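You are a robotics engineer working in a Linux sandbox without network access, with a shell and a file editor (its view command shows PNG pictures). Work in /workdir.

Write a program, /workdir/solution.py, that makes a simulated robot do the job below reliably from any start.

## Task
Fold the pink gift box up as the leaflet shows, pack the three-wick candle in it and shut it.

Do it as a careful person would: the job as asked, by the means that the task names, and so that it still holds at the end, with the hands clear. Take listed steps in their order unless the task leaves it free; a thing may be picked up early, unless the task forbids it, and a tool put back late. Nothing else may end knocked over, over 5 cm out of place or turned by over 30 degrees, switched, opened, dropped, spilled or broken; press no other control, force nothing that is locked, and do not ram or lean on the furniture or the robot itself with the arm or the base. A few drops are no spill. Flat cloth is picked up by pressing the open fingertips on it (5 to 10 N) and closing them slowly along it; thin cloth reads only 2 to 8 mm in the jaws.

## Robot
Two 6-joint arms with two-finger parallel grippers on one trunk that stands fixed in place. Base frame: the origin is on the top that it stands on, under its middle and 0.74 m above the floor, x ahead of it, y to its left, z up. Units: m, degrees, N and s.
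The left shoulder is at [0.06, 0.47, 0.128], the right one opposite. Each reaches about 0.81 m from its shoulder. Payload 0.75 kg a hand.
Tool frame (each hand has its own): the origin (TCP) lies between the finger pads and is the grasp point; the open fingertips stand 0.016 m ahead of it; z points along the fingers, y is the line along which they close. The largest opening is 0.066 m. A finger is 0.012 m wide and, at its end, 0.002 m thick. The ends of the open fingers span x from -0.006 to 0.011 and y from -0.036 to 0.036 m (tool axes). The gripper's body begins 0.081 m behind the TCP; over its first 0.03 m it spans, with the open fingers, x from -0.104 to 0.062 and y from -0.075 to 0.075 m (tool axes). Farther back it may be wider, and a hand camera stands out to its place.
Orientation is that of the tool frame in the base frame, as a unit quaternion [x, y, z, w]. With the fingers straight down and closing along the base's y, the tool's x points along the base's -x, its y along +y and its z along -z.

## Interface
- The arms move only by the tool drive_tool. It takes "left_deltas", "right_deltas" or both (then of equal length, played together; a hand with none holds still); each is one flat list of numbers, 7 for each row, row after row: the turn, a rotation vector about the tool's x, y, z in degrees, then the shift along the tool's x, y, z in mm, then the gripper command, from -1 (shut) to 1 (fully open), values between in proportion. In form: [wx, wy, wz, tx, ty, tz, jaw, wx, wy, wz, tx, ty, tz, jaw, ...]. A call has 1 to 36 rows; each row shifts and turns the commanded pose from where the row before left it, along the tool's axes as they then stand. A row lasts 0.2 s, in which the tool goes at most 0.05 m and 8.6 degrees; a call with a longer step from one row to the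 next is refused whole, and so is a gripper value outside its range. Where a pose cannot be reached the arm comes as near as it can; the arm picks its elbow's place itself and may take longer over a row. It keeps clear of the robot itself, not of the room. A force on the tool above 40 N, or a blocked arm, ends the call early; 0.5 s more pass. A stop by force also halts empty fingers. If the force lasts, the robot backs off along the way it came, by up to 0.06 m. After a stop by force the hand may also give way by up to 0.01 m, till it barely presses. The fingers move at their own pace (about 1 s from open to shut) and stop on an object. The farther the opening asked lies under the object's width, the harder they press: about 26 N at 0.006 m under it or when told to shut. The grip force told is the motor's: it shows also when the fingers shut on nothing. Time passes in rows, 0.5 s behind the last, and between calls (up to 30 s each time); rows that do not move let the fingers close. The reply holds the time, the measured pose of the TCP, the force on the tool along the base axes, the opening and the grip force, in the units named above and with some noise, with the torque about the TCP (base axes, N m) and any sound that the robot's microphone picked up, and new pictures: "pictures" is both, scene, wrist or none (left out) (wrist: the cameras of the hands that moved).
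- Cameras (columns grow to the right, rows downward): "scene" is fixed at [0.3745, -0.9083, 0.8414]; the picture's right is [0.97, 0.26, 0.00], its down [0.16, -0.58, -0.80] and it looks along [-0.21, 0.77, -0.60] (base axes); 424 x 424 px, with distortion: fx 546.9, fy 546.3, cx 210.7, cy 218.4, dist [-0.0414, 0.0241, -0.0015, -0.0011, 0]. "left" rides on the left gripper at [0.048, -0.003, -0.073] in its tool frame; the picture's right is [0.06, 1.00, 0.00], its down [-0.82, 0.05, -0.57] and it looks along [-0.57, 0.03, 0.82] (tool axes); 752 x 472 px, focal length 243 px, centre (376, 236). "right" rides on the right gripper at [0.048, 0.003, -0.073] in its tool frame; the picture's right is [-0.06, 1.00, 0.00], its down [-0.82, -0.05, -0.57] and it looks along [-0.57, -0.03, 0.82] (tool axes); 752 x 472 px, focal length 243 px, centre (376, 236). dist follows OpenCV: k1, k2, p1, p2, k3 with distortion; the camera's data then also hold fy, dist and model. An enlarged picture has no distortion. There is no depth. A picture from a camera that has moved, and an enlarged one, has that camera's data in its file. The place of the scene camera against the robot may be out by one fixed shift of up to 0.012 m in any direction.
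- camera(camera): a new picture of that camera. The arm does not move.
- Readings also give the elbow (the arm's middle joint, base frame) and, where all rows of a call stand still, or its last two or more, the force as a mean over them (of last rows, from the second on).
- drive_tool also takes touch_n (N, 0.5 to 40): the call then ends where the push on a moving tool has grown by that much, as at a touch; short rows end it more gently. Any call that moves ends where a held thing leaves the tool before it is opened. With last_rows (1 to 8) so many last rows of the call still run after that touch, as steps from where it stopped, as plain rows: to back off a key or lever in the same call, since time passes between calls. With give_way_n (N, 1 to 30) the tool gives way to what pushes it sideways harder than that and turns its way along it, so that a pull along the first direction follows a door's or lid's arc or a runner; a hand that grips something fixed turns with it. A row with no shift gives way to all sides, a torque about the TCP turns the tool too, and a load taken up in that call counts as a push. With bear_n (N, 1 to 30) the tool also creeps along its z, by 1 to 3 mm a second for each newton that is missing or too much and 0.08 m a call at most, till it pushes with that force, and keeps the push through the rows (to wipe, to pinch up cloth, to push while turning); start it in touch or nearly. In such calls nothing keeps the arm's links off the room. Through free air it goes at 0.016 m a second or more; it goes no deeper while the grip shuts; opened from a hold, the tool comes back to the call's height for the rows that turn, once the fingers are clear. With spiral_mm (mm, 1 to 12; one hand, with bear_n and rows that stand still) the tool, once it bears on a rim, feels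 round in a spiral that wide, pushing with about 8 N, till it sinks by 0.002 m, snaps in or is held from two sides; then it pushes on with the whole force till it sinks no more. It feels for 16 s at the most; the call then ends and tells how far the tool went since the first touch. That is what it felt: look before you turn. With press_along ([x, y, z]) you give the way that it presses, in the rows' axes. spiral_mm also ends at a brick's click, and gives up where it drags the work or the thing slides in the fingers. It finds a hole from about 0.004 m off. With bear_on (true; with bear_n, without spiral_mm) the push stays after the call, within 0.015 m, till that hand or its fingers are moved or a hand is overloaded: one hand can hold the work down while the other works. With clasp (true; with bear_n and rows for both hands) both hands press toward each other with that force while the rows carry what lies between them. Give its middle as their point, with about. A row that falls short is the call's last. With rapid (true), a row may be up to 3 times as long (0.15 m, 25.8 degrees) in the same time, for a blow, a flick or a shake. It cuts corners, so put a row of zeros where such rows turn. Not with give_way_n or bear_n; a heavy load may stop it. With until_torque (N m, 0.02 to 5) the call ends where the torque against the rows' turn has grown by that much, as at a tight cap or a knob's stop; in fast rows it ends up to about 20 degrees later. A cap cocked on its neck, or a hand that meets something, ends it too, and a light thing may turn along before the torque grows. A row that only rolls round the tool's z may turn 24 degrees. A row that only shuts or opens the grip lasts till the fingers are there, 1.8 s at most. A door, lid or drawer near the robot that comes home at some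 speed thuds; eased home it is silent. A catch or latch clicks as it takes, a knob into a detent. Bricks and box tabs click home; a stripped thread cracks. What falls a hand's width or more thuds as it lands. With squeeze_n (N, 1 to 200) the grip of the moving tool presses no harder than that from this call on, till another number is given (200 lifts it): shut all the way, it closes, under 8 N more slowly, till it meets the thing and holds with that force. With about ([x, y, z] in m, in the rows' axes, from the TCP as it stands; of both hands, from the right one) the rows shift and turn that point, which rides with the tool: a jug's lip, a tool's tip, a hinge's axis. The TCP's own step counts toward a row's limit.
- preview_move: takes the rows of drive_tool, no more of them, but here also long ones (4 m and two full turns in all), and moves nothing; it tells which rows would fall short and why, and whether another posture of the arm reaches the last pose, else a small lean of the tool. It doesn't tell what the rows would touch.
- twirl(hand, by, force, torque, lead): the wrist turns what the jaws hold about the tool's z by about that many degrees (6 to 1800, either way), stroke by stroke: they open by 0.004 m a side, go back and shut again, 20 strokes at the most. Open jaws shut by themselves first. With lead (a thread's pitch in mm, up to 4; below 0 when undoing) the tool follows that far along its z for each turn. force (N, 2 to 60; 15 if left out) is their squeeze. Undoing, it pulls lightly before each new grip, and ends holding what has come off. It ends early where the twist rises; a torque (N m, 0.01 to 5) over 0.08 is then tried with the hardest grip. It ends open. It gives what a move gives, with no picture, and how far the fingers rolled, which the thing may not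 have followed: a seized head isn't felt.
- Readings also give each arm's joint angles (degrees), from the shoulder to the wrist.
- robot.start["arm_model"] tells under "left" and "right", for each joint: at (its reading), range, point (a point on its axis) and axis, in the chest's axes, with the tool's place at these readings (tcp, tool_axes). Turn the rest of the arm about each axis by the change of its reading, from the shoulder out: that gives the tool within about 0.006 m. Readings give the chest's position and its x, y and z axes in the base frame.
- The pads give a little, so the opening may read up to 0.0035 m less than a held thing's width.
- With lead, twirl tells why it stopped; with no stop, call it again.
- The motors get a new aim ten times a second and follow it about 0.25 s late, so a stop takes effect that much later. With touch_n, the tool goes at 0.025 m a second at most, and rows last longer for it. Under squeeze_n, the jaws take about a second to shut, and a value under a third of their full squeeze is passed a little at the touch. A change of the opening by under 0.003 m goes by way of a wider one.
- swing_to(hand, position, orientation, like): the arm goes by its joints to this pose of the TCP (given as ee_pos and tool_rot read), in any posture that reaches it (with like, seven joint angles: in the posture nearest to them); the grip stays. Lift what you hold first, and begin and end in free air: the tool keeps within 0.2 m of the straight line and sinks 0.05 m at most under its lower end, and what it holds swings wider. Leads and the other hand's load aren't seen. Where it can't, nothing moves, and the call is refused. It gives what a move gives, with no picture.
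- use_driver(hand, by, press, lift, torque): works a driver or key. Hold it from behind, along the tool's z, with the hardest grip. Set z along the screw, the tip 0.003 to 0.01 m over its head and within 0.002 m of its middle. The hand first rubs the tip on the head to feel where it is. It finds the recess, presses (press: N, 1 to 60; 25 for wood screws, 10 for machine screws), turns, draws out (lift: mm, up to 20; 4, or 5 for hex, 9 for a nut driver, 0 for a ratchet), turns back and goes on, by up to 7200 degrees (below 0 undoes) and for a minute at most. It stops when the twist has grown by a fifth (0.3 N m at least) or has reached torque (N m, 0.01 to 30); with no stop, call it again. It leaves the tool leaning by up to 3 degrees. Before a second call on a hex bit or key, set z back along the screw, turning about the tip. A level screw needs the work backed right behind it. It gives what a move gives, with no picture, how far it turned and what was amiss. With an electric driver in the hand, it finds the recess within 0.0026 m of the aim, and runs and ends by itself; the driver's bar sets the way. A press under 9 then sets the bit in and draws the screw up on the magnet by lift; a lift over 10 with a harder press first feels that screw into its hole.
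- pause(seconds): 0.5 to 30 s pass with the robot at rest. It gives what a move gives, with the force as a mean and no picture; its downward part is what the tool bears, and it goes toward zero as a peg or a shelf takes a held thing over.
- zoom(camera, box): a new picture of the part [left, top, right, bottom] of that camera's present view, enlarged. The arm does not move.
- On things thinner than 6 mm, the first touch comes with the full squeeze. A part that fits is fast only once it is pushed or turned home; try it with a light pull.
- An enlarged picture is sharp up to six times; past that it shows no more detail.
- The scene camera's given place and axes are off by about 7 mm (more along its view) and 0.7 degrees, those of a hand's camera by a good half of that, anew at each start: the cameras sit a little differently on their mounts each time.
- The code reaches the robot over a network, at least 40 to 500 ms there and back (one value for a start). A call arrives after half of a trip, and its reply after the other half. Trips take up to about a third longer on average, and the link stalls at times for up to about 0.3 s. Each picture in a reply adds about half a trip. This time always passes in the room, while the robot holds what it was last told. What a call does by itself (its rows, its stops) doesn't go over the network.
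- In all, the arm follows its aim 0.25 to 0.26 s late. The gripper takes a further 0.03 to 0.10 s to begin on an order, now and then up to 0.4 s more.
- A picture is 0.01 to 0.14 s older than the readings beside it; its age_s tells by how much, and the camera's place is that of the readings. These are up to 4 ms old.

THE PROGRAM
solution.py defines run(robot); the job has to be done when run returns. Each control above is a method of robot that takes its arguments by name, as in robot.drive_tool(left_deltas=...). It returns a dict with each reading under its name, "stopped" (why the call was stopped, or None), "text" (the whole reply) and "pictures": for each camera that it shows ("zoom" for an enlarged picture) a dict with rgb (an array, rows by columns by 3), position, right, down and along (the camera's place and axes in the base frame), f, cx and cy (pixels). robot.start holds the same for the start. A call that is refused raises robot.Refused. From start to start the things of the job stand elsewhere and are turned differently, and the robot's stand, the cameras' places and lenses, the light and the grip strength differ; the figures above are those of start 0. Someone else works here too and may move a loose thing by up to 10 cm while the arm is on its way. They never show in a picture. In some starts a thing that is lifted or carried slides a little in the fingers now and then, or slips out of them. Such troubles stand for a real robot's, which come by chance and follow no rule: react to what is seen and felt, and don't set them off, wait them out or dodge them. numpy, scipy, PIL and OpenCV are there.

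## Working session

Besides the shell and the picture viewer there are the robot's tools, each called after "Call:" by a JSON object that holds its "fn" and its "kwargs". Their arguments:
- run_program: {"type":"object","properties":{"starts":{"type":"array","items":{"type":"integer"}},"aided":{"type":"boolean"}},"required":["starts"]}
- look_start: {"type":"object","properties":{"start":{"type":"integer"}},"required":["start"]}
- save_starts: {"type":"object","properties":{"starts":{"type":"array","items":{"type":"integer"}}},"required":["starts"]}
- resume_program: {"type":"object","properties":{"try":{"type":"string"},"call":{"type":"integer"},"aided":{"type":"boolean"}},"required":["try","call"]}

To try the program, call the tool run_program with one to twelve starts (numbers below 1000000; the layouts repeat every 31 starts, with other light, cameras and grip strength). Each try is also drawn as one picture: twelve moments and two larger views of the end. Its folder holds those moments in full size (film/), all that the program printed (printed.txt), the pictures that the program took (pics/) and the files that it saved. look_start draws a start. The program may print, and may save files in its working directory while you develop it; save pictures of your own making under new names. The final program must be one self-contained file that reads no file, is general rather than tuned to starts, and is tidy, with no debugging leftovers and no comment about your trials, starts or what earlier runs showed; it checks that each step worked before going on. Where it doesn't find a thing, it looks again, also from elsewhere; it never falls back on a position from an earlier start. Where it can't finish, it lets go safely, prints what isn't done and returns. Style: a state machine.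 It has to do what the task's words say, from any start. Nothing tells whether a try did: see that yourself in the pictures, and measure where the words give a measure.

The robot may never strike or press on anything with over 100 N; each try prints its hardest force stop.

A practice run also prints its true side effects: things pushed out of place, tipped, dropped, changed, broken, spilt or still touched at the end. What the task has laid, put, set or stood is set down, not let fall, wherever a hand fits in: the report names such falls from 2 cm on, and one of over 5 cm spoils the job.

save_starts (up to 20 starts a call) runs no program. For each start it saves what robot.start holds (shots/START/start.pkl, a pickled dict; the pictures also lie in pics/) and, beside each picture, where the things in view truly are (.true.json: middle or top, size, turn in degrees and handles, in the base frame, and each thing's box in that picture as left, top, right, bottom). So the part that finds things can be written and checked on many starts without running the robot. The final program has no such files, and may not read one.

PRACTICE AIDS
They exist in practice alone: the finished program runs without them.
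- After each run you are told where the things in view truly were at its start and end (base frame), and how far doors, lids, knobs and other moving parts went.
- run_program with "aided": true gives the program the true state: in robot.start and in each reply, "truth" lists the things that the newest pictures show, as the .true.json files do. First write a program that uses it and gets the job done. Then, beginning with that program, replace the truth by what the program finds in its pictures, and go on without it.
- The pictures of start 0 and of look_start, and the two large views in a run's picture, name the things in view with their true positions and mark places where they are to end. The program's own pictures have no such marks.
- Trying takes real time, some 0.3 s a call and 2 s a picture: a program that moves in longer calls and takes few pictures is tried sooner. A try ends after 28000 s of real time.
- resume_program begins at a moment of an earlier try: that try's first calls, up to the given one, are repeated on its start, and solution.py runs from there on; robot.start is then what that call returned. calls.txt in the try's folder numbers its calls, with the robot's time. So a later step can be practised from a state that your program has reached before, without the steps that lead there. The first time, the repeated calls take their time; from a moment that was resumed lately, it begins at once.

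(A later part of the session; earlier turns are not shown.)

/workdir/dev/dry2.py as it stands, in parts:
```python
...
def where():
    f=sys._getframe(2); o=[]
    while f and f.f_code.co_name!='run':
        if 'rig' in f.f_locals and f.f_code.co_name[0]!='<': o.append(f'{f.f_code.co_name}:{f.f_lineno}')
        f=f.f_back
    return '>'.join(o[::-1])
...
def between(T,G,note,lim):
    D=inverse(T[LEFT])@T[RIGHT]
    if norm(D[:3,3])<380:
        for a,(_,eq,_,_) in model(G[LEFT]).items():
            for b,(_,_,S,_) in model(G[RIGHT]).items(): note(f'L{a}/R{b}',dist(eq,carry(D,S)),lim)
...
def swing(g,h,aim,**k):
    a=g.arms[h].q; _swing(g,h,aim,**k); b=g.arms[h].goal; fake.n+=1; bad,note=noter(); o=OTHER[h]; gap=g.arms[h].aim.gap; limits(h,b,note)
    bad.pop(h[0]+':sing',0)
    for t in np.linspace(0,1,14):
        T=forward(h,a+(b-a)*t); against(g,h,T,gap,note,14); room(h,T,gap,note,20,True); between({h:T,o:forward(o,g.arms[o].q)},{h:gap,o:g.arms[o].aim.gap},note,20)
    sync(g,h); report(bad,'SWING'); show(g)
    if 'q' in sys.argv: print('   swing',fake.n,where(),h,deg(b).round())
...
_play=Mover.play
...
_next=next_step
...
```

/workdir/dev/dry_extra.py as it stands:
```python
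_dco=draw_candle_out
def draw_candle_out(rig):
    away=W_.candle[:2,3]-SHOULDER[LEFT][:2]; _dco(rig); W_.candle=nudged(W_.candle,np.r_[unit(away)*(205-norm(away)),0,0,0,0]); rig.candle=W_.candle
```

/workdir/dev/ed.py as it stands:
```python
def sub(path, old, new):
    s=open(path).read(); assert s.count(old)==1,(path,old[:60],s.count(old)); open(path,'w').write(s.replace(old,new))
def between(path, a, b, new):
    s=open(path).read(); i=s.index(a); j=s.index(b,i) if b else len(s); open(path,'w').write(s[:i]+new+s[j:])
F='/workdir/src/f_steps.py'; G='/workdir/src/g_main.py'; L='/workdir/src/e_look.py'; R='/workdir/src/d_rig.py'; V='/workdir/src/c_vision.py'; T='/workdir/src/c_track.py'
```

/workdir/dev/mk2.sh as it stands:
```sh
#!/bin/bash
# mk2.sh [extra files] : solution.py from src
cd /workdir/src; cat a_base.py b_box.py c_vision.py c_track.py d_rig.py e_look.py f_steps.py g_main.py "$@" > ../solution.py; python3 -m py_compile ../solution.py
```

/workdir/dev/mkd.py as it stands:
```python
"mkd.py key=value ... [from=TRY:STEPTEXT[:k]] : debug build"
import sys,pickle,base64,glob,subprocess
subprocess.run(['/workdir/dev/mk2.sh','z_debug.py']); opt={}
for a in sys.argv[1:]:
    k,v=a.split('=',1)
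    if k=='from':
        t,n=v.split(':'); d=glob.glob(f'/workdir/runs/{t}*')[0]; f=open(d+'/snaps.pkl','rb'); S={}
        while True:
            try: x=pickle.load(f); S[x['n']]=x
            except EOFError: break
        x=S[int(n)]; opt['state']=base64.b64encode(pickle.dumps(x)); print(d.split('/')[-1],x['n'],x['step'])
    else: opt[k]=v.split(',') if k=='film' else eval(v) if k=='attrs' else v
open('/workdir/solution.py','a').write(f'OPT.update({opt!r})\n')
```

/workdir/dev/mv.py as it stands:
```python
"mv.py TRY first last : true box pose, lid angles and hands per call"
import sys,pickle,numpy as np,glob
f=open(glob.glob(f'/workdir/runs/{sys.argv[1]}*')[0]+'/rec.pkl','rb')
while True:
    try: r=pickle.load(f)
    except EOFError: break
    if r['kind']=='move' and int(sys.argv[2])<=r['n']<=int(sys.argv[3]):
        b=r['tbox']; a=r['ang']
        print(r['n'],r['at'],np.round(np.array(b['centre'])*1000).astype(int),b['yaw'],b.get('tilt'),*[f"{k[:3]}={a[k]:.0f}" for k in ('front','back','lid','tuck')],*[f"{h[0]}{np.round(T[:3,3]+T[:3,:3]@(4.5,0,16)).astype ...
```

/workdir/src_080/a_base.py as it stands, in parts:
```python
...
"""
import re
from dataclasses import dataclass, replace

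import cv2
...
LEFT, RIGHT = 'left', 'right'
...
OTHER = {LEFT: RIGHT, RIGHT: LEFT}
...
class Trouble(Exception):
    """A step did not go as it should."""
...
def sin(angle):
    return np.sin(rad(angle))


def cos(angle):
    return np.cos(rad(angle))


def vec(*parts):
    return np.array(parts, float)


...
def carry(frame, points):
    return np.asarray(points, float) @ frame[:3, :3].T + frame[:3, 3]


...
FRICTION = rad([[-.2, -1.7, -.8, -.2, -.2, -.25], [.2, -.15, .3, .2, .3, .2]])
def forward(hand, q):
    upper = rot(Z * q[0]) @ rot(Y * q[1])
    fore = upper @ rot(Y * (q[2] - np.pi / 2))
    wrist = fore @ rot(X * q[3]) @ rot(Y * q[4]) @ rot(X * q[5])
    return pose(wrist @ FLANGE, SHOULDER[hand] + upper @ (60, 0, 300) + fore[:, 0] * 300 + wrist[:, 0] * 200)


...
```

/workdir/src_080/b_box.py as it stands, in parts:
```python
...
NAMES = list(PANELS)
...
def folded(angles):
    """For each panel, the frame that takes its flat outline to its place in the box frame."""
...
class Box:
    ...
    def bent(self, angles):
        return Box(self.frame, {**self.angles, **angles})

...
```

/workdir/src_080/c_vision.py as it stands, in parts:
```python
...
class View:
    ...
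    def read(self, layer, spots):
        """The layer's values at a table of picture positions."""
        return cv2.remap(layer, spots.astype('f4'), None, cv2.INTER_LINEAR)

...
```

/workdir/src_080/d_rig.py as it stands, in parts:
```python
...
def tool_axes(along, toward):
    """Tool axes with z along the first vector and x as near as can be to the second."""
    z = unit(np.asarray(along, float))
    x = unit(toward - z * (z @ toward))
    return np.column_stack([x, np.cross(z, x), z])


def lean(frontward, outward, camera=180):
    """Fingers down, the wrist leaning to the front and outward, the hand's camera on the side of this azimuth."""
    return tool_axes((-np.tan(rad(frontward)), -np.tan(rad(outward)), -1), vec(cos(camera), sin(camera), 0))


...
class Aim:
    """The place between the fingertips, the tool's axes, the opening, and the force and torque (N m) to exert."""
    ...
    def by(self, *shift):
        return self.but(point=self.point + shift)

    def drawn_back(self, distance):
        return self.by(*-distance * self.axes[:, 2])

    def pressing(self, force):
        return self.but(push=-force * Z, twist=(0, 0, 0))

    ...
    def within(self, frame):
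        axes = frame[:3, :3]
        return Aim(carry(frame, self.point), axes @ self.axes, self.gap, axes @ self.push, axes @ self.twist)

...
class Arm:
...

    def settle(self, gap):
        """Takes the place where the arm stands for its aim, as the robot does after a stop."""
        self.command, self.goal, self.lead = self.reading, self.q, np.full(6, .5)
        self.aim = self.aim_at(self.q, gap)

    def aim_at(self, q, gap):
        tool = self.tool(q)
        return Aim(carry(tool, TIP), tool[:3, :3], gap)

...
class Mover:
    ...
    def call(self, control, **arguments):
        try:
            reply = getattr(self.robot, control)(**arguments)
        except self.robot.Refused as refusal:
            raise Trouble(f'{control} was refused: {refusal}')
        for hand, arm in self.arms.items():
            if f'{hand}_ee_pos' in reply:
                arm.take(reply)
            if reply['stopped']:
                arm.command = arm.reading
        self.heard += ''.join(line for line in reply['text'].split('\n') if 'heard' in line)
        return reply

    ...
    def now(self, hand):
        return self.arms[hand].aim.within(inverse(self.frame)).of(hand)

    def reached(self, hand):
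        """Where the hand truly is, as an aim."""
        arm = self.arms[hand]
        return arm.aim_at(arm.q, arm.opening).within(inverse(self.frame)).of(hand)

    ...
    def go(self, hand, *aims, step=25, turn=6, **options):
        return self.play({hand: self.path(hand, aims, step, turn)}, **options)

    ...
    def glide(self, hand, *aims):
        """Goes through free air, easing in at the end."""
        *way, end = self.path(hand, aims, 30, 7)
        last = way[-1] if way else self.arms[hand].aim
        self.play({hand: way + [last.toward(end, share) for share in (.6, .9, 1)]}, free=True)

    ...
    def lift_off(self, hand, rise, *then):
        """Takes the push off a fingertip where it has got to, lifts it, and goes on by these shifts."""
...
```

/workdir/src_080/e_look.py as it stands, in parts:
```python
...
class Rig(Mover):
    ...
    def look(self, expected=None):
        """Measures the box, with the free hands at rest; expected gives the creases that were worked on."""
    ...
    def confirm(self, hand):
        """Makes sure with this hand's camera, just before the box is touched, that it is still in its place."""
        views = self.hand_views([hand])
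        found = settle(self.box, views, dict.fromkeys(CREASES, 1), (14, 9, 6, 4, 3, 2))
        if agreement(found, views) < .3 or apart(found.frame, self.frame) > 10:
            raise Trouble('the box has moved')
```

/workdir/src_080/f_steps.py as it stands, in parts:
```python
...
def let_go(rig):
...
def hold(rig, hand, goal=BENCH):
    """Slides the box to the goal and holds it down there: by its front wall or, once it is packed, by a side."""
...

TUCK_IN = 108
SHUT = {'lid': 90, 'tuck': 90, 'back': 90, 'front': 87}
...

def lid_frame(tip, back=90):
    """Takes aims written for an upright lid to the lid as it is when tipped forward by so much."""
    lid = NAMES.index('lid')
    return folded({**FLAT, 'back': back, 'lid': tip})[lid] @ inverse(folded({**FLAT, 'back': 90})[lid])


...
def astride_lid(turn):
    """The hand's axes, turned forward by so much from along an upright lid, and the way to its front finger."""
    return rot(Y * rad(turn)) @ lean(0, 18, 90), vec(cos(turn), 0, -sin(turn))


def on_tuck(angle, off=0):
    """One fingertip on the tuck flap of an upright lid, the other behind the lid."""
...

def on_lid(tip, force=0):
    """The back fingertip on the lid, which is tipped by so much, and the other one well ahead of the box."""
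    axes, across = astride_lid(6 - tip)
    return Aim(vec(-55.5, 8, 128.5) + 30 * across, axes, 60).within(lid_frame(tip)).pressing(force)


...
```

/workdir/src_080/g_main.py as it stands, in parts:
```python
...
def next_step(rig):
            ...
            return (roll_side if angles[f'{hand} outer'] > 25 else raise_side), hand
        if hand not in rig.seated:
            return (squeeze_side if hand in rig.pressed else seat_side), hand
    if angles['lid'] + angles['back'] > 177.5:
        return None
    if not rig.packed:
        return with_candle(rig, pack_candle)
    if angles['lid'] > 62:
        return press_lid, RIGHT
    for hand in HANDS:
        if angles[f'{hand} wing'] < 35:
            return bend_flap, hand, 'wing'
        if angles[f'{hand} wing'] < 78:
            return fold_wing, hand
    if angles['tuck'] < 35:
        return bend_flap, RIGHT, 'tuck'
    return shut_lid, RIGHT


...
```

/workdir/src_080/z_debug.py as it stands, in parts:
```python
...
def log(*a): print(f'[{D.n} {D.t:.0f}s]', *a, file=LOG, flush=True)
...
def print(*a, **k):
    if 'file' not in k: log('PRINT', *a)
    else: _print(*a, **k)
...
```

```bash
cd /workdir && python3 - <<'E'
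exec(open('dev/ed.py').read())
sub(R,'''    def settle(self, gap):
        """Takes the place where the arm stands for its aim, as the robot does after a stop."""
        self.command, self.goal, self.lead = self.reading, self.q, np.full(6, .5)
        self.aim = self.aim_at(self.q, gap)
''','''    def halt(self):
        """After a stop the robot holds the arm where it stands, with an allowance for its sag."""
        self.command = forward(self.hand, self.q + FRICTION.mean(0))

    def settle(self, gap):
        """Takes the place where the arm stands for its aim."""
        self.halt()
        self.goal, self.lead, self.aim = self.q, np.full(6, .5), self.aim_at(self.q, gap)
''')
sub(R,"                arm.command = arm.reading\n","                arm.halt()\n")
between(F,'TUCK_IN = 108','def lid_frame','''SHUT = {'lid': 90, 'tuck': 90, 'back': 90, 'front': 89}
FLAPS = {'wing': ('left wing', (-172, 107, 1.5), 18), 'tuck': ('tuck', (-237, 10, 1.5), 43)}


def on_flap(flap, angles, gap=0):
    """The fingers astride a flap of the lid, with the creases at these angles."""
    panel, spot, skew = FLAPS[flap]
    return Aim(spot, tool_axes((cos(skew), -sin(skew), 0), -Y), gap).within(folded(angles)[NAMES.index(panel)])


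def turn_by_flap(rig, hand, flap, crease, *stages):
    """Pinches a flap of the lid, takes a crease through these angles by it, and lets go."""
    first = rig.box.angles[crease.replace(LEFT, hand)]

    def pinch(angle, gap=0):
        return on_flap(flap, {**rig.box.angles, crease: angle}, gap)

    astride = pinch(first, 32)
    rig.swing(hand, astride.drawn_back(90))
    rig.glide(hand, astride.drawn_back(50), astride)
    rig.go(hand, pinch(first), step=20)
    if rig.arms[hand].opening < .8:
        raise Trouble(f'the {flap} of the lid is not between the fingers')
    rig.go(hand, *map(pinch, (*np.linspace(first, stages[0], 6), *stages[1:-1])), step=8, turn=5)
    loose = pinch(stages[-1], 28)
    rig.go(hand, loose, loose.drawn_back(55), loose.drawn_back(85).by(0, 20, 10), step=14)


def bend_flap(rig, hand, flap):
    """Turns a flap of the lid about its crease, which is too stiff to be pushed against the loose lid."""
    hold(rig, OTHER[hand])
    crease = FLAPS[flap][0]
    turn_by_flap(rig, hand, flap, crease, 108, 80, 58, 54)
    rig.look({crease.replace(LEFT, hand): 51})


@contextmanager
def steadied(rig, hand):
    """Keeps the box from sliding, with a fingertip on a side's ridge, which is clear of the lid."""
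    let_go(rig)
    ridge = Aim((20, 86, 56), lean(0, 35), 0)
    rig.swing(hand, ridge.by(10, 60, 70))
    rig.confirm(hand)
    rig.glide(hand, ridge.by(0, 0, 10))
    rig.go(hand, ridge.pressing(6), step=4)
    yield
    rig.lift_off(hand, 40, (0, 60, 40))


def open_lid(rig, hand):
    """Bends a lid back that has sprung half open, to make room for folding its flaps in."""
    with steadied(rig, OTHER[hand]):
        turn_by_flap(rig, hand, 'tuck', 'lid', -22, -8, 4, 6)
    rig.look({'lid': 8, 'back': 88})


''')
between(F,'def on_lid(',None,'''def on_lid(tip, force=0, gap=60, turn=6):
    """The back fingertip on the lid, which is tipped by so much, and the other one ahead of it."""
    axes, across = astride_lid(turn - tip)
    return Aim(vec(-55.5, 8, 128.5) + across * gap / 2, axes, gap).within(lid_frame(tip)).pressing(force)


def shut_lid(rig, hand):
    """Folds the tuck flap in under the lid, lowers the lid until its flaps are in the box, and presses it home."""
    angles = rig.box.angles
    first, tip = np.clip(angles['tuck'] - 8, 30, 64), angles['lid']

    def tucked(angle, tip, off=0):
        return on_tuck(angle, off).within(lid_frame(tip, angles['back'] if angle == first else 90))

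    with steadied(rig, OTHER[hand]):
        start = tucked(first, tip, 16).pressing(0)
        rig.swing(hand, start.by(50, 60, 60))
        rig.glide(hand, start.by(0, 0, 25), start, tucked(first, tip, 4))
        way = [tucked(angle, tip + more) for angle, more in ((68, 4), (82, 10), (96, 16), (112, 26))]
        for fold in (112, 120, 128):
            rig.go(hand, *way, tucked(fold, 56), tucked(fold, 68), on_lid(76, 3, 37, 20), step=8, turn=5)
            if rig.reached(hand).point[2] < rig.now(hand).point[2] + 10:
                break
            way = [tucked(fold, 64), tucked(fold, 52)]
        else:
            raise Trouble('the flaps of the lid do not go into the box')
        rig.go(hand, on_lid(78, 3, 44), step=5, turn=5)
        press_home(rig, hand)
    rig.look(SHUT)


def press_home(rig, hand):
    """Presses the lid down with one finger, and draws the front wall up to the tuck flap with the other."""
    rig.go(hand, on_lid(82, 3), on_lid(91, 7), on_lid(93, 12, turn=18), step=5)
    rig.go(hand, on_lid(93, 12, 34, 18), step=10)
    rig.go(hand, on_lid(92, 7, turn=18), step=16)
    rig.lift_off(hand, 70, (20, 120, 30))


def press_lid(rig, hand):
    """Presses a lid home whose flaps are in the box."""
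    let_go(rig)
    rig.swing(hand, on_lid(74).by(20, 40, 90))
    rig.confirm(hand)
    rig.glide(hand, on_lid(74).by(0, 0, 20))
    press_home(rig, hand)
    rig.look(SHUT)

''')
sub('/workdir/src/a_base.py','import re\n','import re\nfrom contextlib import contextmanager\n')
sub(G,'''        return press_lid, RIGHT
''','''        return press_lid, RIGHT
    if angles['lid'] > 27:
        return open_lid, RIGHT
''')
E
cat dev/dry2.py | head -70; python3 dev/mkd.py from=080_start14:387
```

```text
"""dry run of solution.py with ideal vision: python3 dry2.py START [call numbers to draw] [v]"""
import sys,os,itertools,pickle,json
exec(open('/workdir/solution.py').read().split('# ==DEBUG==')[0])
from scipy.spatial import ConvexHull
LO=rad([-175,-104,2,-175,-105,-175]); HI=rad([175,70,178,175,126,175])
def bx(x,y,z): return np.array(list(itertools.product(x,y,z)),float)
def pieces(g):
    P={'rail':bx((-17,20),(-75,75),(-73,-100)),'cam':bx((20,62),(-12,12),(-71,-92)),'motor':bx((-38,28),(-30,30),(-100,-132)),
       'd405':np.array([(x,y,z) for y in(-25,25) for x,z in((-102,-95),(-113,-118),(-72,-138),(-38,-132),(-38,-114),(-58,-114))],float),'wrist':bx((-40,20),(-32,32),(-132,-220))}
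    for s in(1,-1): P['f+' if s>0 else 'f-']=np.vstack([bx(x,(s*(g/2+a),s*(g/2+b)),(z,)) for x,a,b,z in(((-1,10),0,1.5,16),((-19,20),5,24,-36),((-25,28),7,26,-52),((-18,20),7,26,-73))])
    return P
_c={}
def model(g):
    g=round(g)
    if g not in _c:
        o={}
        for k,V in pieces(g).items():
            H=ConvexHull(V); E={tuple(sorted((t[i],t[i-1]))) for t in H.simplices for i in range(3)}
            S=np.vstack([np.linspace(V[a],V[b],int(norm(V[a]-V[b])/10)+2) for a,b in E]); o[k]=(V,H.equations,S,H.simplices)
        _c[g]=o
    return _c[g]
def fill(line):
    c=np.array(line,'f4'); lo=c.min(0); hi=c.max(0); G=[p for p in itertools.product(np.arange(lo[0],hi[0],6),np.arange(lo[1],hi[1],6)) if cv2.pointPolygonTest(c,(float(p[0]),float(p[1])),False)>0]
    E=np.vstack([np.linspace(a,b,int(norm(a-b)/4)+2) for a,b in zip(c,np.roll(c,1,0))]); Q=np.vstack([E]+([G] if G else [])); return np.c_[Q,np.full(len(Q),1.5)]
PTS={k:fill(v[3]) for k,v in PANELS.items()}
CPT=np.array([(u,v,z) for u in np.linspace(-26,26,6) for v in np.linspace(-62,62,13) for z in(0,-17)])
def dist(eq,P): return (P@eq[:,:3].T+eq[:,3]).max(1).min()
def draw(st,box,views=((0,20),(90,10),(0,90)),c=(0,0,70),sc=.8,n=480):
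    tris=[]; F=box.frame
    for k,T in zip(NAMES,folded(box.angles)): tris.append((carry(T,np.c_[PANELS[k][3],np.full(len(PANELS[k][3]),1.5)]),(230,150,170)))
    tris.append((carry(inverse(F)@W_.candle,bx((-26,26),(-62,62),(0,))[[0,1,3,2]]),(250,250,200)))
    tris.append((carry(inverse(F),[(50*cos(a),50*sin(a),25) for a in range(0,360,30)]),(90,90,90)))
    for h,(T,g) in st.items():
        for k,(V,eq,S,sx) in model(g).items():
            W=carry(inverse(F)@T,V); tris+=[(W[t],(90,140,220) if h==LEFT else (110,200,110)) for t in sx]
    out=[]
    for az,el in views:
        d=np.array([cos(az)*cos(el),sin(az)*cos(el),sin(el)]); r=np.array([-sin(az),cos(az),0]); up=np.cross(d,r); im=np.full((n,n,3),255,'u1'); zb=np.full((n,n),-1e9); YY,XX=np.mgrid[:n,:n]
        for W,col in tris:
            Q=np.c_[(W-c)@r*sc+n/2,n/2-(W-c)@up*sc,W@d]; m=np.zeros((n,n),'u1'); cv2.fillPoly(m,[Q[:,:2].round().astype('i4')],1); m=m>0
            if not m.any(): continue
            a=np.linalg.lstsq(np.c_[Q[:,:2],np.ones(len(Q))],Q[:,2],rcond=None)[0]; z=np.clip(a[0]*XX[m]+a[1]*YY[m]+a[2],Q[:,2].min(),Q[:,2].max()); N=np.linalg.svd(W-W.mean(0))[2][2]
            ok=z>zb[m]; ys,xs=YY[m][ok],XX[m][ok]; zb[ys,xs]=z[ok]; im[ys,xs]=np.array(col)*(.5+.5*abs(N@unit(d+up*.7+r*.4)))
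        out.append(im)
    return np.hstack(out)
class World: pass
W_=World()
class Fake:
    class Refused(Exception): pass
    def __init__(s,k):
        s.start=pickle.load(open(f'/workdir/shots/{k}/start.pkl','rb')); s.n=0; s.ims=[]; s.t=0
        for t in json.load(open(f'/workdir/shots/{k}/pics/000_scene.true.json'))['things']:
            if t['name']=='pink gift box': W_.box=place(*np.array(t['centre'][:2])*1000,t['yaw']-90)
            if 'candle' in t['name']: W_.candle=pose(origin=(0,0,34))@place(*np.array(t['centre'][:2])*1000,t['yaw']-90)
        W_.held=None
def where():
    f=sys._getframe(2); o=[]
    while f and f.f_code.co_name!='run':
        if 'rig' in f.f_locals and f.f_code.co_name[0]!='<': o.append(f'{f.f_code.co_name}:{f.f_lineno}')
        f=f.f_back
    return '>'.join(o[::-1])
def report(bad,kind):
    if bad: print(f'#{fake.n} {kind} {where()}',' '.join(f'{k}={v:.0f}' for k,v in sorted(bad.items(),key=lambda x:x[1])[:4]))
def thebox(g): return Box(W_.box,g.box.angles if g.box else FLAT)
def against(g,h,T,gap,note,lim,P=None):
    B=thebox(g).panels()
    for k,p in enumerate(NAMES):
        Q=carry(inverse(T)@B[k],PTS[p])
        for k,(V,eq,S,_) in model(gap).items(): note(f'{h[0]}:{k}/{p}',dist(eq,Q)-1.5,lim)
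def room(h,T,gap,note,lim,fingers):
080_start14 387 shut_lid right
```

```bash
cd /workdir && sed -n 70,150p dev/dry2.py
```

```text
def room(h,T,gap,note,lim,fingers):
    for k,(V,eq,S,_) in model(gap).items():
        W=carry(T,S); note(f'{h[0]}:{k}/mast',(np.hypot(W[:,0],W[:,1])-np.where(W[:,2]<90,55,30)).min(),20)
        for hh in HANDS: note(f'{h[0]}:{k}/base',np.maximum(norm(W[:,:2]-SHOULDER[hh][:2],axis=1)-np.where(W[:,2]<12,100,np.where(W[:,2]<85,66,55)),W[:,2]-200).min(),10)
        if 'zone' in sys.argv and len(G0[0].blanks)>1 and 'candle' not in where(): ZONE.append(W[W[:,2]<46])
        if fingers or k[0]!='f': note(f'{h[0]}:{k}/table',W[:,2].min(),lim)
        if W_.held!=h and not any(n in where() for n in('take_candle','park_candle','pack_candle')): note(f'{h[0]}:{k}/candle',dist(eq,carry(inverse(T)@W_.candle,CPT)),8)
def between(T,G,note,lim):
    D=inverse(T[LEFT])@T[RIGHT]
    if norm(D[:3,3])<380:
        for a,(_,eq,_,_) in model(G[LEFT]).items():
            for b,(_,_,S,_) in model(G[RIGHT]).items(): note(f'L{a}/R{b}',dist(eq,carry(D,S)),lim)
def noter():
    bad={}
    def note(k,v,lim):
        if v<lim: bad[k]=min(v,bad.get(k,1e9))
    return bad,note
def limits(h,q,note):
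    for j in range(6): note(f'{h[0]}:lim{j+1}',deg(min(q[j]-LO[j],HI[j]-q[j])),8)
    note(h[0]+':elbow',-deg(q[2]),-150); note(h[0]+':straight',deg(q[2]),40); note(h[0]+':sing',abs(deg(q[4])),12)
def sync(g,h):
    a=g.arms[h]; a.q=a.goal; a.reading=a.command; gap=a.aim.gap
    a.opening=59 if gap==40 and 'flip_ear' in where() else max(gap,2)
    if gap<1 and 'shut_lid' in where(): a.opening=5
    tool=a.tool(a.q)
    if gap<1 and 'take_candle' in where() and W_.held is None: W_.held=h; W_.rel=inverse(tool)@W_.candle
    if W_.held==h:
        W_.candle=tool@W_.rel
        if gap<1: a.opening=50
        else: W_.held=None
def show(g):
    if str(fake.n) in sys.argv[2:]: fake.ims.append(draw({h:(a.tool(a.q),a.aim.gap) for h,a in g.arms.items()},thebox(g)))
def call(g,control,**k):
    if control=='drive_tool': fake.t+=.2*max(len(k.get(h+'_deltas',[]))/7 for h in HANDS)+.9
    else: fake.t+=2.5
    g.heard="click"
    return {'text':'','stopped':None,'pictures':{}}
Mover.call=call
_swing=Mover.swing
def swing(g,h,aim,**k):
    a=g.arms[h].q; _swing(g,h,aim,**k); b=g.arms[h].goal; fake.n+=1; bad,note=noter(); o=OTHER[h]; gap=g.arms[h].aim.gap; limits(h,b,note)
    bad.pop(h[0]+':sing',0)
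    for t in np.linspace(0,1,14):
        T=forward(h,a+(b-a)*t); against(g,h,T,gap,note,14); room(h,T,gap,note,20,True); between({h:T,o:forward(o,g.arms[o].q)},{h:gap,o:g.arms[o].aim.gap},note,20)
    sync(g,h); report(bad,'SWING'); show(g)
    if 'q' in sys.argv: print('   swing',fake.n,where(),h,deg(b).round())
Mover.swing=swing
_play=Mover.play
def play(g,ways,free=False,**kw):
    n=max(len(w) for w in ways.values()); bad,note=noter(); qa={h:a.goal for h,a in g.arms.items()}; fake.n+=1; riding=sys._getframe(1).f_code.co_name=='ride' and W_.held is None
    if riding: W_.box=g.frame
    for i in range(n):
        A={h:ways[h][min(i,len(ways[h])-1)] if h in ways else g.arms[h].aim for h in HANDS}; T={h:A[h].tool() for h in HANDS}
        for h in ways:
            q=nearest_posture(h,T[h],qa[h]); note(h[0]+':jump',-deg(abs(q-qa[h]).max()),-16); qa[h]=q; limits(h,q,note)
            room(h,T[h],A[h].gap,note,12,False)
            if W_.held==h:
                C=T[h]@W_.rel; B=thebox(g).panels(); eq=ConvexHull(bx((-26,26),(-62,62),(0,-34))).equations
                for k,p in enumerate(NAMES[1:],1):
                    if B[k][2,2]<.99: note(f'candle/{p}',dist(eq,carry(inverse(C)@B[k],PTS[p]))-1.5,8)
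        between(T,{h:A[h].gap for h in HANDS},note,15)
        if (free or W_.held) and i<n-1:
            for h in ways: against(g,h,T[h],A[h].gap,note,2 if free else 12)
        if i==n-1:
            B=thebox(g).panels()
            for h in ways:
                for k,p in enumerate(NAMES):
                    Q=carry(inverse(T[h])@B[k],PTS[p])
                    for k,(V,eq,S,_) in model(A[h].gap).items():
                        if k[0]!='f': note(f'{h[0]}:{k}/{p}',dist(eq,Q)-1.5,8)
    r=_play(g,ways,**kw)
    for h in ways: sync(g,h)
    report(bad,'move'); show(g)
    if 'q' in sys.argv: print('   play',fake.n,where(),*[(h,deg(qa[h]).round()) for h in ways])
    return r
Mover.play=play
Rig.hand_views=lambda g,hands:[]
Rig.hand_pictures=lambda g,hands:{h:None for h in hands}
Rig.scene_view=lambda g,*a,**k:None
def survey(g,tour):
    x,y=g.box.frame[:2,3]; g.frame=place(np.clip(x,200,240),np.clip(y,-60,60),0)
```

```bash
cd /workdir && sed -n 150,200p dev/dry2.py
```

```text
    x,y=g.box.frame[:2,3]; g.frame=place(np.clip(x,200,240),np.clip(y,-60,60),0)
    for aim in tour: g.go_both({h:aim for h in HANDS},step=35,free=True)
    g.rest(*HANDS); g.blanks.append(W_.box); g.believe(Box(W_.box,g.box.angles))
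Rig.survey=survey
search_box=lambda box,*a:Box(W_.box,box.angles)
def track(starts,views,unsure,*a,**k): fake.t+=3; return Box(W_.box,starts[0].angles)
Rig.confirm=lambda g,hand:None
search_candle=align_candle=lambda *a,**k:W_.candle
if os.path.exists('/workdir/dev/dry_extra.py'): exec(open('/workdir/dev/dry_extra.py').read())
_next=next_step
ZONE=[];G0=[0]
def next_step(g,*a):
    G0[0]=g
    if len(g.blanks)>1: P=thebox(g).face_points(); ZONE.append(P[P[:,2]<46])
    s=_next(g,*a)
    if s and 's' in sys.argv: print('--',s[0].__name__,*s[1:],'t',round(fake.t))
    if s and 'early' in sys.argv and s[0] is flip_ear: return None
    return s
if __name__=='__main__':
    fake=Fake(int(sys.argv[1])); run(fake); print('calls',fake.n,'time',round(fake.t))
    if fake.ims: cv2.imwrite('/workdir/pics/m1.png',np.vstack(fake.ims)[...,::-1])
    if 'zone' in sys.argv:
        P=np.vstack(ZONE)
        for x in range(-100,400,20):
            Q=P[(P[:,0]>=x)&(P[:,0]<x+20)]
            if len(Q): print(x,Q[:,1].min().round(),Q[:,1].max().round())
```

```bash
cd /workdir && python3 - <<'E'
exec(open('dev/ed.py').read())
between(F,'def shut_lid(','def press_home','''def shut_lid(rig, hand):
    """Folds the tuck flap in under the lid, lowers the lid until its flaps are in the box, and presses it home."""
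    def tucked(angle, tip):
        return on_tuck(angle).within(lid_frame(tip))

    angles = rig.box.angles
    lid, first = lid_frame(angles['lid'], angles['back']), np.clip(angles['tuck'] - 8, 30, 64)
    start = on_tuck(first, 16).within(lid).pressing(0)
    with steadied(rig, OTHER[hand]):
        rig.swing(hand, start.by(50, 60, 60))
        rig.glide(hand, start.by(0, 0, 25), start)
        way = [on_tuck(first).within(lid),
               *(tucked(angle, angles['lid'] + more) for angle, more in ((68, 4), (82, 10), (96, 16), (112, 26)))]
        for fold in (112, 120, 128):
            rig.go(hand, *way, tucked(fold, 56), tucked(fold, 68), on_lid(76, 3, 37, 20), step=9, turn=5)
            if rig.reached(hand).point[2] < rig.now(hand).point[2] + 10:
                break
            way = [tucked(fold, 64), tucked(fold, 52)]
        else:
            raise Trouble('the flaps of the lid do not go into the box')
        rig.go(hand, on_lid(78, 3, 44), step=5, turn=5)
        press_home(rig, hand)
    rig.look(SHUT)


''')
sub('dev/dry2.py',"    s=_next(g,*a)\n","    s=_next(g,*a)\n    if s is None and 'sprung' in sys.argv: sys.argv.remove('sprung'); g.box=g.box.bent({'lid':46,'tuck':56}); s=_next(g)\n")
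sub('dev/dry2.py',"    r=_play(g,ways,**kw)\n","    if 'rows' in sys.argv: print('   rows',n,where())\n    r=_play(g,ways,**kw)\n")
E
dev/mk2.sh; python3 dev/dry2.py 14 s sprung rows | sed -n '/-- shut_lid/,$p' | cut -c1-170 | grep -v 'rows [0-9] '
```

```text
-- shut_lid right t 783
   rows 14 shut_lid:1723>steadied:1648>let_go:1215
#274 move shut_lid:1723>steadied:1648>let_go:1215 l:f-/candle=7
   rows 27 shut_lid:1729
#282 move shut_lid:1735 r:rail/tuck=7
   rows 10 shut_lid:1736>press_home:1742
-- open_lid right t 831
#295 SWING open_lid:1661>turn_by_flap:1627 r:f+/tuck=11 r:rail/table=15
   rows 29 open_lid:1661>turn_by_flap:1632
   rows 12 open_lid:1661>turn_by_flap:1634
-- shut_lid right t 865
   rows 24 shut_lid:1729
#309 move shut_lid:1729 r:rail/tuck=-1
#310 move shut_lid:1735 r:rail/tuck=-13
   rows 10 shut_lid:1736>press_home:1742
#312 move shut_lid:1736>press_home:1743 r:rail/tuck=3
The candle is packed and the box is shut.
calls 319 time 906
```

```bash
cd /workdir && python3 - <<'E'
exec(open('dev/ed.py').read())
old=open('src_080/f_steps.py').read()
bend=old[old.index('def bend_flap'):old.index('def lid_frame')]
between(F,'def on_flap','def lid_frame',bend+'''def open_lid(rig, hand):
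    """Pushes a lid back that has sprung half open, to make room for folding its flaps in."""
    def at_edge(tip, ahead=0):
        tuck = folded({**rig.box.angles, 'lid': tip})[NAMES.index('tuck')]
        return Aim(carry(tuck, (-258, 8, 1.5)) + (ahead, 0, -18), lean(25, 15, 0), 0)

    let_go(rig)
    start = at_edge(rig.box.angles['lid'], 30)
    rig.swing(hand, start.by(20, 30, 70))
    rig.confirm(hand)
    rig.glide(hand, start)
    rig.go(hand, *map(at_edge, np.linspace(rig.box.angles['lid'], -28, 7)), step=8)
    rig.go(hand, at_edge(-10), at_edge(5, 10), at_edge(5, 60).by(0, 30, 30), step=14)
    rig.look({'lid': 8, 'back': 86, 'tuck': 52})


''')
sub(F,'def shut_lid(','''@contextmanager
def steadied(rig, hand):
    """Keeps the box from sliding, with a fingertip on a side's ridge, which is clear of the lid."""
    let_go(rig)
    ridge = Aim((20, 86, 56), lean(0, 35), 0)
    rig.swing(hand, ridge.by(10, 60, 70))
    rig.confirm(hand)
    rig.glide(hand, ridge.by(0, 0, 10))
    rig.go(hand, ridge.pressing(6), step=4)
    yield
    rig.lift_off(hand, 40, (0, 60, 40))


def shut_lid(''')
E
dev/mk2.sh; python3 dev/dry2.py 14 s sprung | sed -n '/-- open_lid/,$p' | cut -c1-170 | head -5; python3 dev/mkd.py from=080_start14:387
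```

```text
-- open_lid right t 831
-- shut_lid right t 851
#302 move shut_lid:1729 r:rail/tuck=8
#303 move shut_lid:1735 r:rail/tuck=-8
The candle is packed and the box is shut.
080_start14 387 shut_lid right
```

Call:
{"fn": "resume_program", "kwargs": {"try": "080_start14", "call": 387, "aided": true}}

```text
start 14: the program ran to its end; ended at 948 s after 21 calls; force stops 0; side effects: none; picture: runs/081_start14/film.png
truly, at the start (base frame, m): pink gift box middle [0.252, 0.057, 0.002], turned 97.0 degrees; three-wick candle middle [0.1, 0.235, 0.017], turned 116.0 degrees; pink gift box inside top [0.248, 0.056, 0.003], turned 97.0 degrees; pink gift box left outer wall middle [0.266, -0.057, 0.002], turned to -0.0 degrees (shut 90.0, open 0.0); pink gift box left front ear middle [0.344, -0.041, 0.002], turned to -0.0 degrees (shut 90.0, open 0.0); pink gift box front wall middle [0.331, 0.067, 0.002], turned to 0.0 degrees (shut 90.0, open 0.0); pink gift box left wall top middle [0.27, -0.087, 0.002], turned to 0.0 degrees (shut 90.0, open 0.0); pink gift box left inner wall middle [0.273, -0.116, 0.002], turned to 0.0 degrees (shut 90.0, open 0.0); pink gift box left back ear middle [0.187, -0.061, 0.002], turned to 0.0 degrees (shut 90.0, open 0.0); pink gift box back wall middle [0.172, 0.047, 0.002], turned to -0.0 degrees (shut 90.0, open 0.0); pink gift box right front ear middle [0.317, 0.174, 0.002], turned to -0.0 degrees (shut 90.0, open 0.0); pink gift box right outer wall middle [0.237, 0.171, 0.002], turned to -0.0 degrees (shut 90.0, open 0.0); pink gift box left lid wing middle [0.104, -0.058, 0.002], turned to 0.0 degrees (shut 90.0, open 0.0); pink gift box lid middle [0.094, 0.037, 0.002], turned to -0.0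 degrees (shut 90.0, open 0.0); pink gift box right back ear middle [0.16, 0.155, 0.002], turned to 0.0 degrees (shut 90.0, open 0.0); pink gift box right wall top middle [0.234, 0.201, 0.002], turned to 0.0 degrees (shut 90.0, open 0.0)
truly, at the end (base frame, m): pink gift box middle [0.211, -0.007, 0.001], turned 89.0 degrees; pink gift box left wall top middle [0.21, -0.092, 0.055], turned to 88.6 degrees (shut 90.0, open 0.0); pink gift box right wall top middle [0.213, 0.079, 0.055], turned to 87.6 degrees (shut 90.0, open 0.0); pink gift box left front ear middle [0.243, -0.092, 0.029], turned to 89.4 degrees (shut 90.0, open 0.0); pink gift box left outer wall middle [0.21, -0.095, 0.028], turned to 89.5 degrees (shut 90.0, open 0.0); pink gift box left lid wing middle [0.21, -0.084, 0.033], turned to 88.8 degrees (shut 90.0, open 0.0); pink gift box left inner wall middle [0.21, -0.088, 0.029], turned to 90.7 degrees (shut 90.0, open 0.0); pink gift box right front ear middle [0.246, 0.078, 0.029], turned to 89.4 degrees (shut 90.0, open 0.0); pink gift box right outer wall middle [0.213, 0.082, 0.028], turned to 89.5 degrees (shut 90.0, open 0.0); pink gift box right inner wall middle [0.213, 0.075, 0.029], turned to 91.6 degrees (shut 90.0, open 0.0); pink gift box right lid wing middle [0.213, 0.071, 0.033], turned to 88.8 degrees (shut 90.0, open 0.0); pink gift box lid middle [0.211, -0.007, 0.052], turned to 91.2 degrees (shut 90.0, open 0.0); pink gift box front wall middle [0.268, -0.008, 0.028], turned to 84.1 degrees (shut 90.0, open 0.0); pink gift box tuck flap middle [0.263, -0.008, 0.027], turned to 88.1 degrees (shut 90.0, open 0.0); pink gift box back wall middle [0.158, -0.005, 0.028], turned to 91.4 degrees (shut 90.0, open 0.0)
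truly, parts that move: pink gift box left outer wall turns from 90 (shut) to 0 (open) degrees: -0 at the start, -0.1 to 90.5 on the way, 89.5 at the end; pink gift box left front ear turns from 90 (shut) to 0 (open) degrees: -0 at the start, -25.9 to 163.6 on the way, 89.4 at the end; pink gift box front wall turns from 90 (shut) to 0 (open) degrees: 0 at the start, 0 to 136.7 on the way, 84.1 at the end; pink gift box left wall top turns from 90 (shut) to 0 (open) degrees: 0 at the start, 0 to 98.7 on the way, 88.6 at the end; pink gift box left inner wall turns from 90 (shut) to 0 (open) degrees: 0 at the start, 0 to 108.9 on the way, 90.7 at the end; pink gift box left back ear turns from 90 (shut) to 0 (open) degrees: 0 at the start, -33.9 to 163.9 on the way, 89.5 at the end; pink gift box back wall turns from 90 (shut) to 0 (open) degrees: -0 at the start, -0 to 151.1 on the way, 91.4 at the end; pink gift box right front ear turns from 90 (shut) to 0 (open) degrees: -0 at the start, -1.3 to 169.4 on the way, 89.4 at the end
```

```bash
cd /workdir && cat > dev/lg.sh <<'E'
#!/bin/bash
# lg.sh TRY [from-pattern] : compact log
sed -n "/${2:-.}/,\$p" /workdir/runs/$1*/log.txt | sed 's/ prior.*true/ /; s/\[\([0-9]*\) [0-9]*s\]/\1/; s/  */ /g; s/; the commanded.*//' | cut -c1-150
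E
chmod +x dev/lg.sh; dev/lg.sh 081 | head -24; python3 dev/mv.py 081 394 402
```

```text
387 == shut_lid right
388 . let_go:1215 Ltop=88 | l g30 e[2,3,-7] F[-1,1,-7]
391 . steadied:1708 | l g66 e[0,2,-1] F[1,0,-3]
391 confirm 0.62 apart 3.0
392 . steadied:1709 | l g0 e[0,-1,1] F[-4,8,2]
393 . steadied:1710 | l g0 e[-4,4,-4] F[0,-1,12]
395 . shut_lid:1725 | r g28 e[1,1,0] F[0,2,6]
396 . shut_lid:1729 lid=83 tuc=93 box[214.0, -3.0, -1.0] | r g37 e[1,3,-7] F[7,12,1]
397 . shut_lid:1735 fro=84 lid=85 tuc=91 | r g44 e[-1,3,-8] F[7,13,2]
398 . press_home:1742 lid=94 tuc=85 | r g61 e[1,5,0] F[-8,-3,18]
399 . press_home:1743 lid=91 tuc=88 | r g36 e[4,5,-1] F[5,9,27]
400 . press_home:1744 box[211.0, -7.0, -1.0] | r g61 e[1,8,-2] F[-9,-10,14]
401 . press_home:1745 | r g60 e[1,2,-8] F[0,0,-8]
402 . press_home:1745 bac=91 | r g60 e[0,0,-2] F[9,10,1]
403 . steadied:1712 | l g0 e[0,1,-2] F[-1,1,-7]
404 . steadied:1712 | l g0 e[-1,1,-2] F[6,-8,0]
407 . shut_lid:1737 | l g66 e[-1,2,-6] F[0,0,-8] | r g66 e[1,-1,-2] F[6,4,-2]
408 track 3 [211.0, -7.0, -1.0] cpu 7.2 agree 0.51 
 saw fro=85 bac=94 lid=85 tuc=86 Lfear=90 Lbear=90 Lwin=88 Lout=90 Ltop=90 Linn=90 Rfear=90 Rbear=90 Rwin=88 Rout=90 Rtop=90 Rinn=90 | off lid=-6
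408 == end
408 PRINT The candle is packed and the box is shut.
408 finished Rout=90 Rfear=89 fro=84 Rtop=89 Rinn=91 Rbear=90 bac=91 Lfear=89 Lout=90 Rwin=89 lid=91 Lbear=90 Ltop=88 Linn=92 tuc=88 Lwin=89
394 shut_lid:1724 [217  -4   1] 91.0 0 fro=86 bac=86 lid=-1 tuc=51 l[232  85  52] g0 r[192 -77 247] g66
395 shut_lid:1725 [217  -4   1] 91.0 0 fro=86 bac=86 lid=-1 tuc=51 l[231  87  46] g0 r[142 -15 192] g28
396 shut_lid:1729 [214  -3   1] 89.0 0 fro=86 bac=86 lid=83 tuc=93 l[231  88  44] g0 r[251 -16  61] g37
397 shut_lid:1735 [214  -3   1] 89.0 0 fro=84 bac=86 lid=85 tuc=91 l[231  88  44] g0 r[255 -16  61] g44
398 press_home:1742 [214  -4   1] 89.0 0 fro=84 bac=86 lid=94 tuc=85 l[231  88  44] g0 r[265 -19  43] g61
399 press_home:1743 [214  -4   1] 89.0 0 fro=84 bac=86 lid=91 tuc=88 l[231  89  43] g0 r[256 -19  46] g36
400 press_home:1744 [211  -7   1] 89.0 0 fro=84 bac=86 lid=91 tuc=88 l[231  89  43] g0 r[265 -22  42] g61
401 press_home:1745 [211  -7   1] 89.0 0 fro=84 bac=86 lid=91 tuc=88 l[231  89  43] g0 r[266 -23  48] g60
402 press_home:1745 [211  -7   1] 89.0 0 fro=84 bac=91 lid=91 tuc=88 l[231  89  43] g0 r[ 285 -142  142] g60
```

```bash
cd /workdir && python3 - <<'E'
exec(open('dev/ed.py').read())
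sub(F,"on_lid(76, 3, 37, 20), step=9","on_lid(75, 1.5, 37, 16), step=9")
sub(F,"rig.go(hand, on_lid(78, 3, 44), step=5, turn=5)","rig.go(hand, on_lid(75, 1.5, 40), step=5, turn=5)")
sub(F,"rig.go(hand, on_lid(82, 3), on_lid(91, 7)","rig.go(hand, on_lid(76, 2), on_lid(84, 3), on_lid(91, 7)")
sub(F,"rig.go(hand, on_lid(93, 12, 34, 18), step=10)","rig.go(hand, on_lid(93, 12, 24, 18), step=10)")
E
grep -h 'track' runs/080_start14/log.txt | tail -5 | cut -c1-120; python3 dev/mkd.py from=080_start14:387 split=shut_lid rows=4
```

```text
[387 910s]   track 2 prior [216.0, -6.1, 0.2] got [215.6, -5.8, 0.2] true [216.0, -4.0, 1.0] cpu 1.7 agree 0.51 
[398 933s]   track 2 prior [215.6, -5.8, 0.2] got [215.6, -4.5, 0.5] true [216.0, -3.0, 1.0] cpu 3.9 agree 0.56 
[401 940s]   track 2 prior [215.6, -4.5, 0.5] got [214.6, -4.7, 0.2] true [216.0, -3.0, 1.0] cpu 4.0 agree 0.57 
[415 975s]   track 3 prior [214.6, -4.7, 0.2] got [225.6, -3.6, 1.2] true [227.0, -3.0, 2.0] cpu 6.8 agree 0.57 
[424 998s]   track 3 prior [225.6, -3.6, 1.2] got [225.2, -5.0, 1.1] true [227.0, -3.0, 2.0] cpu 6.5 agree 0.58 
080_start14 387 shut_lid right
```

Call:
{"fn": "resume_program", "kwargs": {"try": "080_start14", "call": 387, "aided": true}}

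```text
start 14: the program ran to its end; ended at 975 s after 40 calls; force stops 0; side effects: none; picture: runs/082_start14/film.png
truly, at the start (base frame, m): pink gift box middle [0.252, 0.057, 0.002], turned 97.0 degrees; three-wick candle middle [0.1, 0.235, 0.017], turned 116.0 degrees; pink gift box inside top [0.248, 0.056, 0.003], turned 97.0 degrees; pink gift box left outer wall middle [0.266, -0.057, 0.002], turned to -0.0 degrees (shut 90.0, open 0.0); pink gift box left front ear middle [0.344, -0.041, 0.002], turned to -0.0 degrees (shut 90.0, open 0.0); pink gift box front wall middle [0.331, 0.067, 0.002], turned to 0.0 degrees (shut 90.0, open 0.0); pink gift box left wall top middle [0.27, -0.087, 0.002], turned to 0.0 degrees (shut 90.0, open 0.0); pink gift box left inner wall middle [0.273, -0.116, 0.002], turned to 0.0 degrees (shut 90.0, open 0.0); pink gift box left back ear middle [0.187, -0.061, 0.002], turned to 0.0 degrees (shut 90.0, open 0.0); pink gift box back wall middle [0.172, 0.047, 0.002], turned to -0.0 degrees (shut 90.0, open 0.0); pink gift box right front ear middle [0.317, 0.174, 0.002], turned to -0.0 degrees (shut 90.0, open 0.0); pink gift box right outer wall middle [0.237, 0.171, 0.002], turned to -0.0 degrees (shut 90.0, open 0.0); pink gift box left lid wing middle [0.104, -0.058, 0.002], turned to 0.0 degrees (shut 90.0, open 0.0); pink gift box lid middle [0.094, 0.037, 0.002], turned to -0.0 degrees (shut 90.0, open 0.0); pink gift box right back ear middle [0.16, 0.155, 0.002], turned to 0.0 degrees (shut 90.0, open 0.0); pink gift box right wall top middle [0.234, 0.201, 0.002], turned to 0.0 degrees (shut 90.0, open 0.0)
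truly, at the end (base frame, m): pink gift box middle [0.211, -0.007, 0.001], turned 88.0 degrees; pink gift box left wall top middle [0.208, -0.092, 0.055], turned to 88.5 degrees (shut 90.0, open 0.0); pink gift box right wall top middle [0.214, 0.078, 0.055], turned to 87.6 degrees (shut 90.0, open 0.0); pink gift box left outer wall middle [0.207, -0.096, 0.028], turned to 89.5 degrees (shut 90.0, open 0.0); pink gift box left lid wing middle [0.207, -0.084, 0.033], turned to 88.8 degrees (shut 90.0, open 0.0); pink gift box left inner wall middle [0.208, -0.088, 0.029], turned to 90.7 degrees (shut 90.0, open 0.0); pink gift box right outer wall middle [0.214, 0.081, 0.028], turned to 89.5 degrees (shut 90.0, open 0.0); pink gift box right inner wall middle [0.214, 0.074, 0.029], turned to 91.6 degrees (shut 90.0, open 0.0); pink gift box right lid wing middle [0.213, 0.07, 0.033], turned to 88.8 degrees (shut 90.0, open 0.0); pink gift box lid middle [0.21, -0.007, 0.052], turned to 91.7 degrees (shut 90.0, open 0.0); pink gift box front wall middle [0.265, -0.009, 0.028], turned to 89.0 degrees (shut 90.0, open 0.0); pink gift box tuck flap middle [0.262, -0.009, 0.027], turned to 87.8 degrees (shut 90.0, open 0.0); pink gift box back wall middle [0.157, -0.005, 0.028], turned to 90.9 degrees (shut 90.0, open 0.0)
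truly, parts that move: pink gift box left outer wall turns from 90 (shut) to 0 (open) degrees: -0 at the start, -0 to 89.5 on the way, 89.5 at the end; pink gift box left front ear turns from 90 (shut) to 0 (open) degrees: -0 at the start, -0 to 89.5 on the way, 89.5 at the end; pink gift box front wall turns from 90 (shut) to 0 (open) degrees: 0 at the start, 0 to 89 on the way, 89 at the end; pink gift box left wall top turns from 90 (shut) to 0 (open) degrees: 0 at the start, 0 to 88.6 on the way, 88.5 at the end; pink gift box left inner wall turns from 90 (shut) to 0 (open) degrees: 0 at the start, 0 to 90.7 on the way, 90.7 at the end; pink gift box left back ear turns from 90 (shut) to 0 (open) degrees: 0 at the start, 0 to 89.4 on the way, 89.4 at the end; pink gift box back wall turns from 90 (shut) to 0 (open) degrees: -0 at the start, -0 to 91.5 on the way, 90.9 at the end; pink gift box right front ear turns from 90 (shut) to 0 (open) degrees: -0 at the start, -0 to 89.8 on the way, 89.5 at the end
```

```bash
cd /workdir && dev/lg.sh 082 | grep -v ' at ' | sed -n '7,40p' | cut -c1-110; ls runs/082*/pics | tr '\n' ' '
```

```text
395 . shut_lid:1725 | r g27 e[1,1,0] F[2,1,6]
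396 . shut_lid:1729 lid=2 | r g40 e[-95,1,106] F[0,2,5]
397 . shut_lid:1729 bac=88 lid=10 tuc=74 | r g46 e[-68,0,87] F[-1,5,8]
398 . shut_lid:1729 bac=92 lid=16 tuc=100 | r g42 e[-47,1,65] F[0,-1,8]
399 STOP call stopped in row 4 (right hand): the held thing left the tool
399 . shut_lid:1729 lid=26 tuc=110 | r g40 e[-35,-1,50] F[6,12,5]
400 . shut_lid:1729 lid=24 tuc=114 | l g0 e[-3,4,-3] F[-3,3,12]
401 . shut_lid:1729 lid=8 tuc=64 | r g44 e[-76,1,94] F[0,4,4]
402 . shut_lid:1729 lid=16 tuc=86 | r g43 e[-52,1,74] F[0,2,8]
403 . shut_lid:1729 lid=25 tuc=114 | r g35 e[-38,0,54] F[-3,-12,0]
404 . shut_lid:1729 lid=38 tuc=124 | r g37 e[-27,0,34] F[-6,-12,2]
405 . shut_lid:1729 lid=55 tuc=129 | r g35 e[-17,-1,12] F[-10,-13,2]
406 . shut_lid:1729 lid=69 tuc=118 | r g37 e[-8,-1,0] F[8,12,1]
407 . shut_lid:1729 lid=72 tuc=103 | r g39 e[-2,0,0] F[5,8,-1]
408 . shut_lid:1735 tuc=100 | r g40 e[-4,-1,0] F[5,11,-2]
409 . press_home:1742 lid=70 | r g60 e[-8,-1,31] F[-9,-12,2]
410 . press_home:1742 lid=86 tuc=92 | r g60 e[-2,1,12] F[0,4,8]
411 . press_home:1742 lid=91 tuc=88 | r g61 e[-2,4,1] F[-8,2,14]
412 . press_home:1743 | r g45 e[7,4,-3] F[2,8,25]
413 . press_home:1743 fro=89 | r g31 e[11,4,-1] F[11,16,20]
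414 . press_home:1744 box[212.0, -7.0, -2.0] | r g54 e[-2,8,0] F[-8,-10,13]
415 . press_home:1744 | r g61 e[0,8,-1] F[-8,-10,12]
416 . press_home:1745 | r g60 e[-1,-1,-13] F[10,14,-2]
417 . press_home:1745 | r g60 e[-2,0,0] F[5,5,-5]
418 . press_home:1745 | r g60 e[-20,-101,-26] F[8,14,0]
419 . press_home:1745 | r g60 e[-5,-20,-5] F[8,11,0]
420 . press_home:1745 | r g60 e[-1,1,1] F[10,9,0]
421 . steadied:1712 | l g0 e[1,-1,-3] F[-2,0,-8]
422 . steadied:1712 | l g0 e[1,-19,-16] F[5,-9,0]
423 . steadied:1712 | l g0 e[2,3,-1] F[6,-8,-1]
426 . shut_lid:1737 | l g46 e[-2,2,-6] F[-1,-1,-9] | r g66 e[0,0,-4] F[5,4,-3]
427 track 3 [211.0, -7.0, -2.0] cpu 7.0 agree 0.52 
 saw fro=90 bac=93 lid=87 tuc=108 Lfear=90 Lbear=90 Lwin=88 Lout=90 Ltop=90 Linn=90 Rfear=90 Rbear=90 Rwin=88 
427 == end
444_zoom.json 444_zoom.png 448_left.json 448_left.png 450_left.json 450_left.png 453_right.json 453_right.png 454_right.json 454_right.png 455_right.json 455_right.png 456_right.json 456_right.png 457_left.json 457_left.png 458_right.json 458_right.png 459_right.json 459_right.png 460_right.json 460_right.png 461_right.json 461_right.png 462_right.json 462_right.png 463_right.json 463_right.png 464_right.json 464_right.png 465_right.json 465_right.png 466_right.json 466_right.png 467_right.json 467_right.png 469_right.json 469_right.png 470_right.json 470_right.png 471_right.json 471_right.png 472_right.json 472_right.png 473_right.json 473_right.png 474_right.json 474_right.png 475_right.json 475_right.png 476_right.json 476_right.png 477_right.json 477_right.png 478_right.json 478_right.png 479_left.json 479_left.png 480_left.json 480_left.png 481_left.json 481_left.png 484_left.json 484_left.png 484_right.json 484_right.png 485_zoom.json 485_zoom.png 
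```

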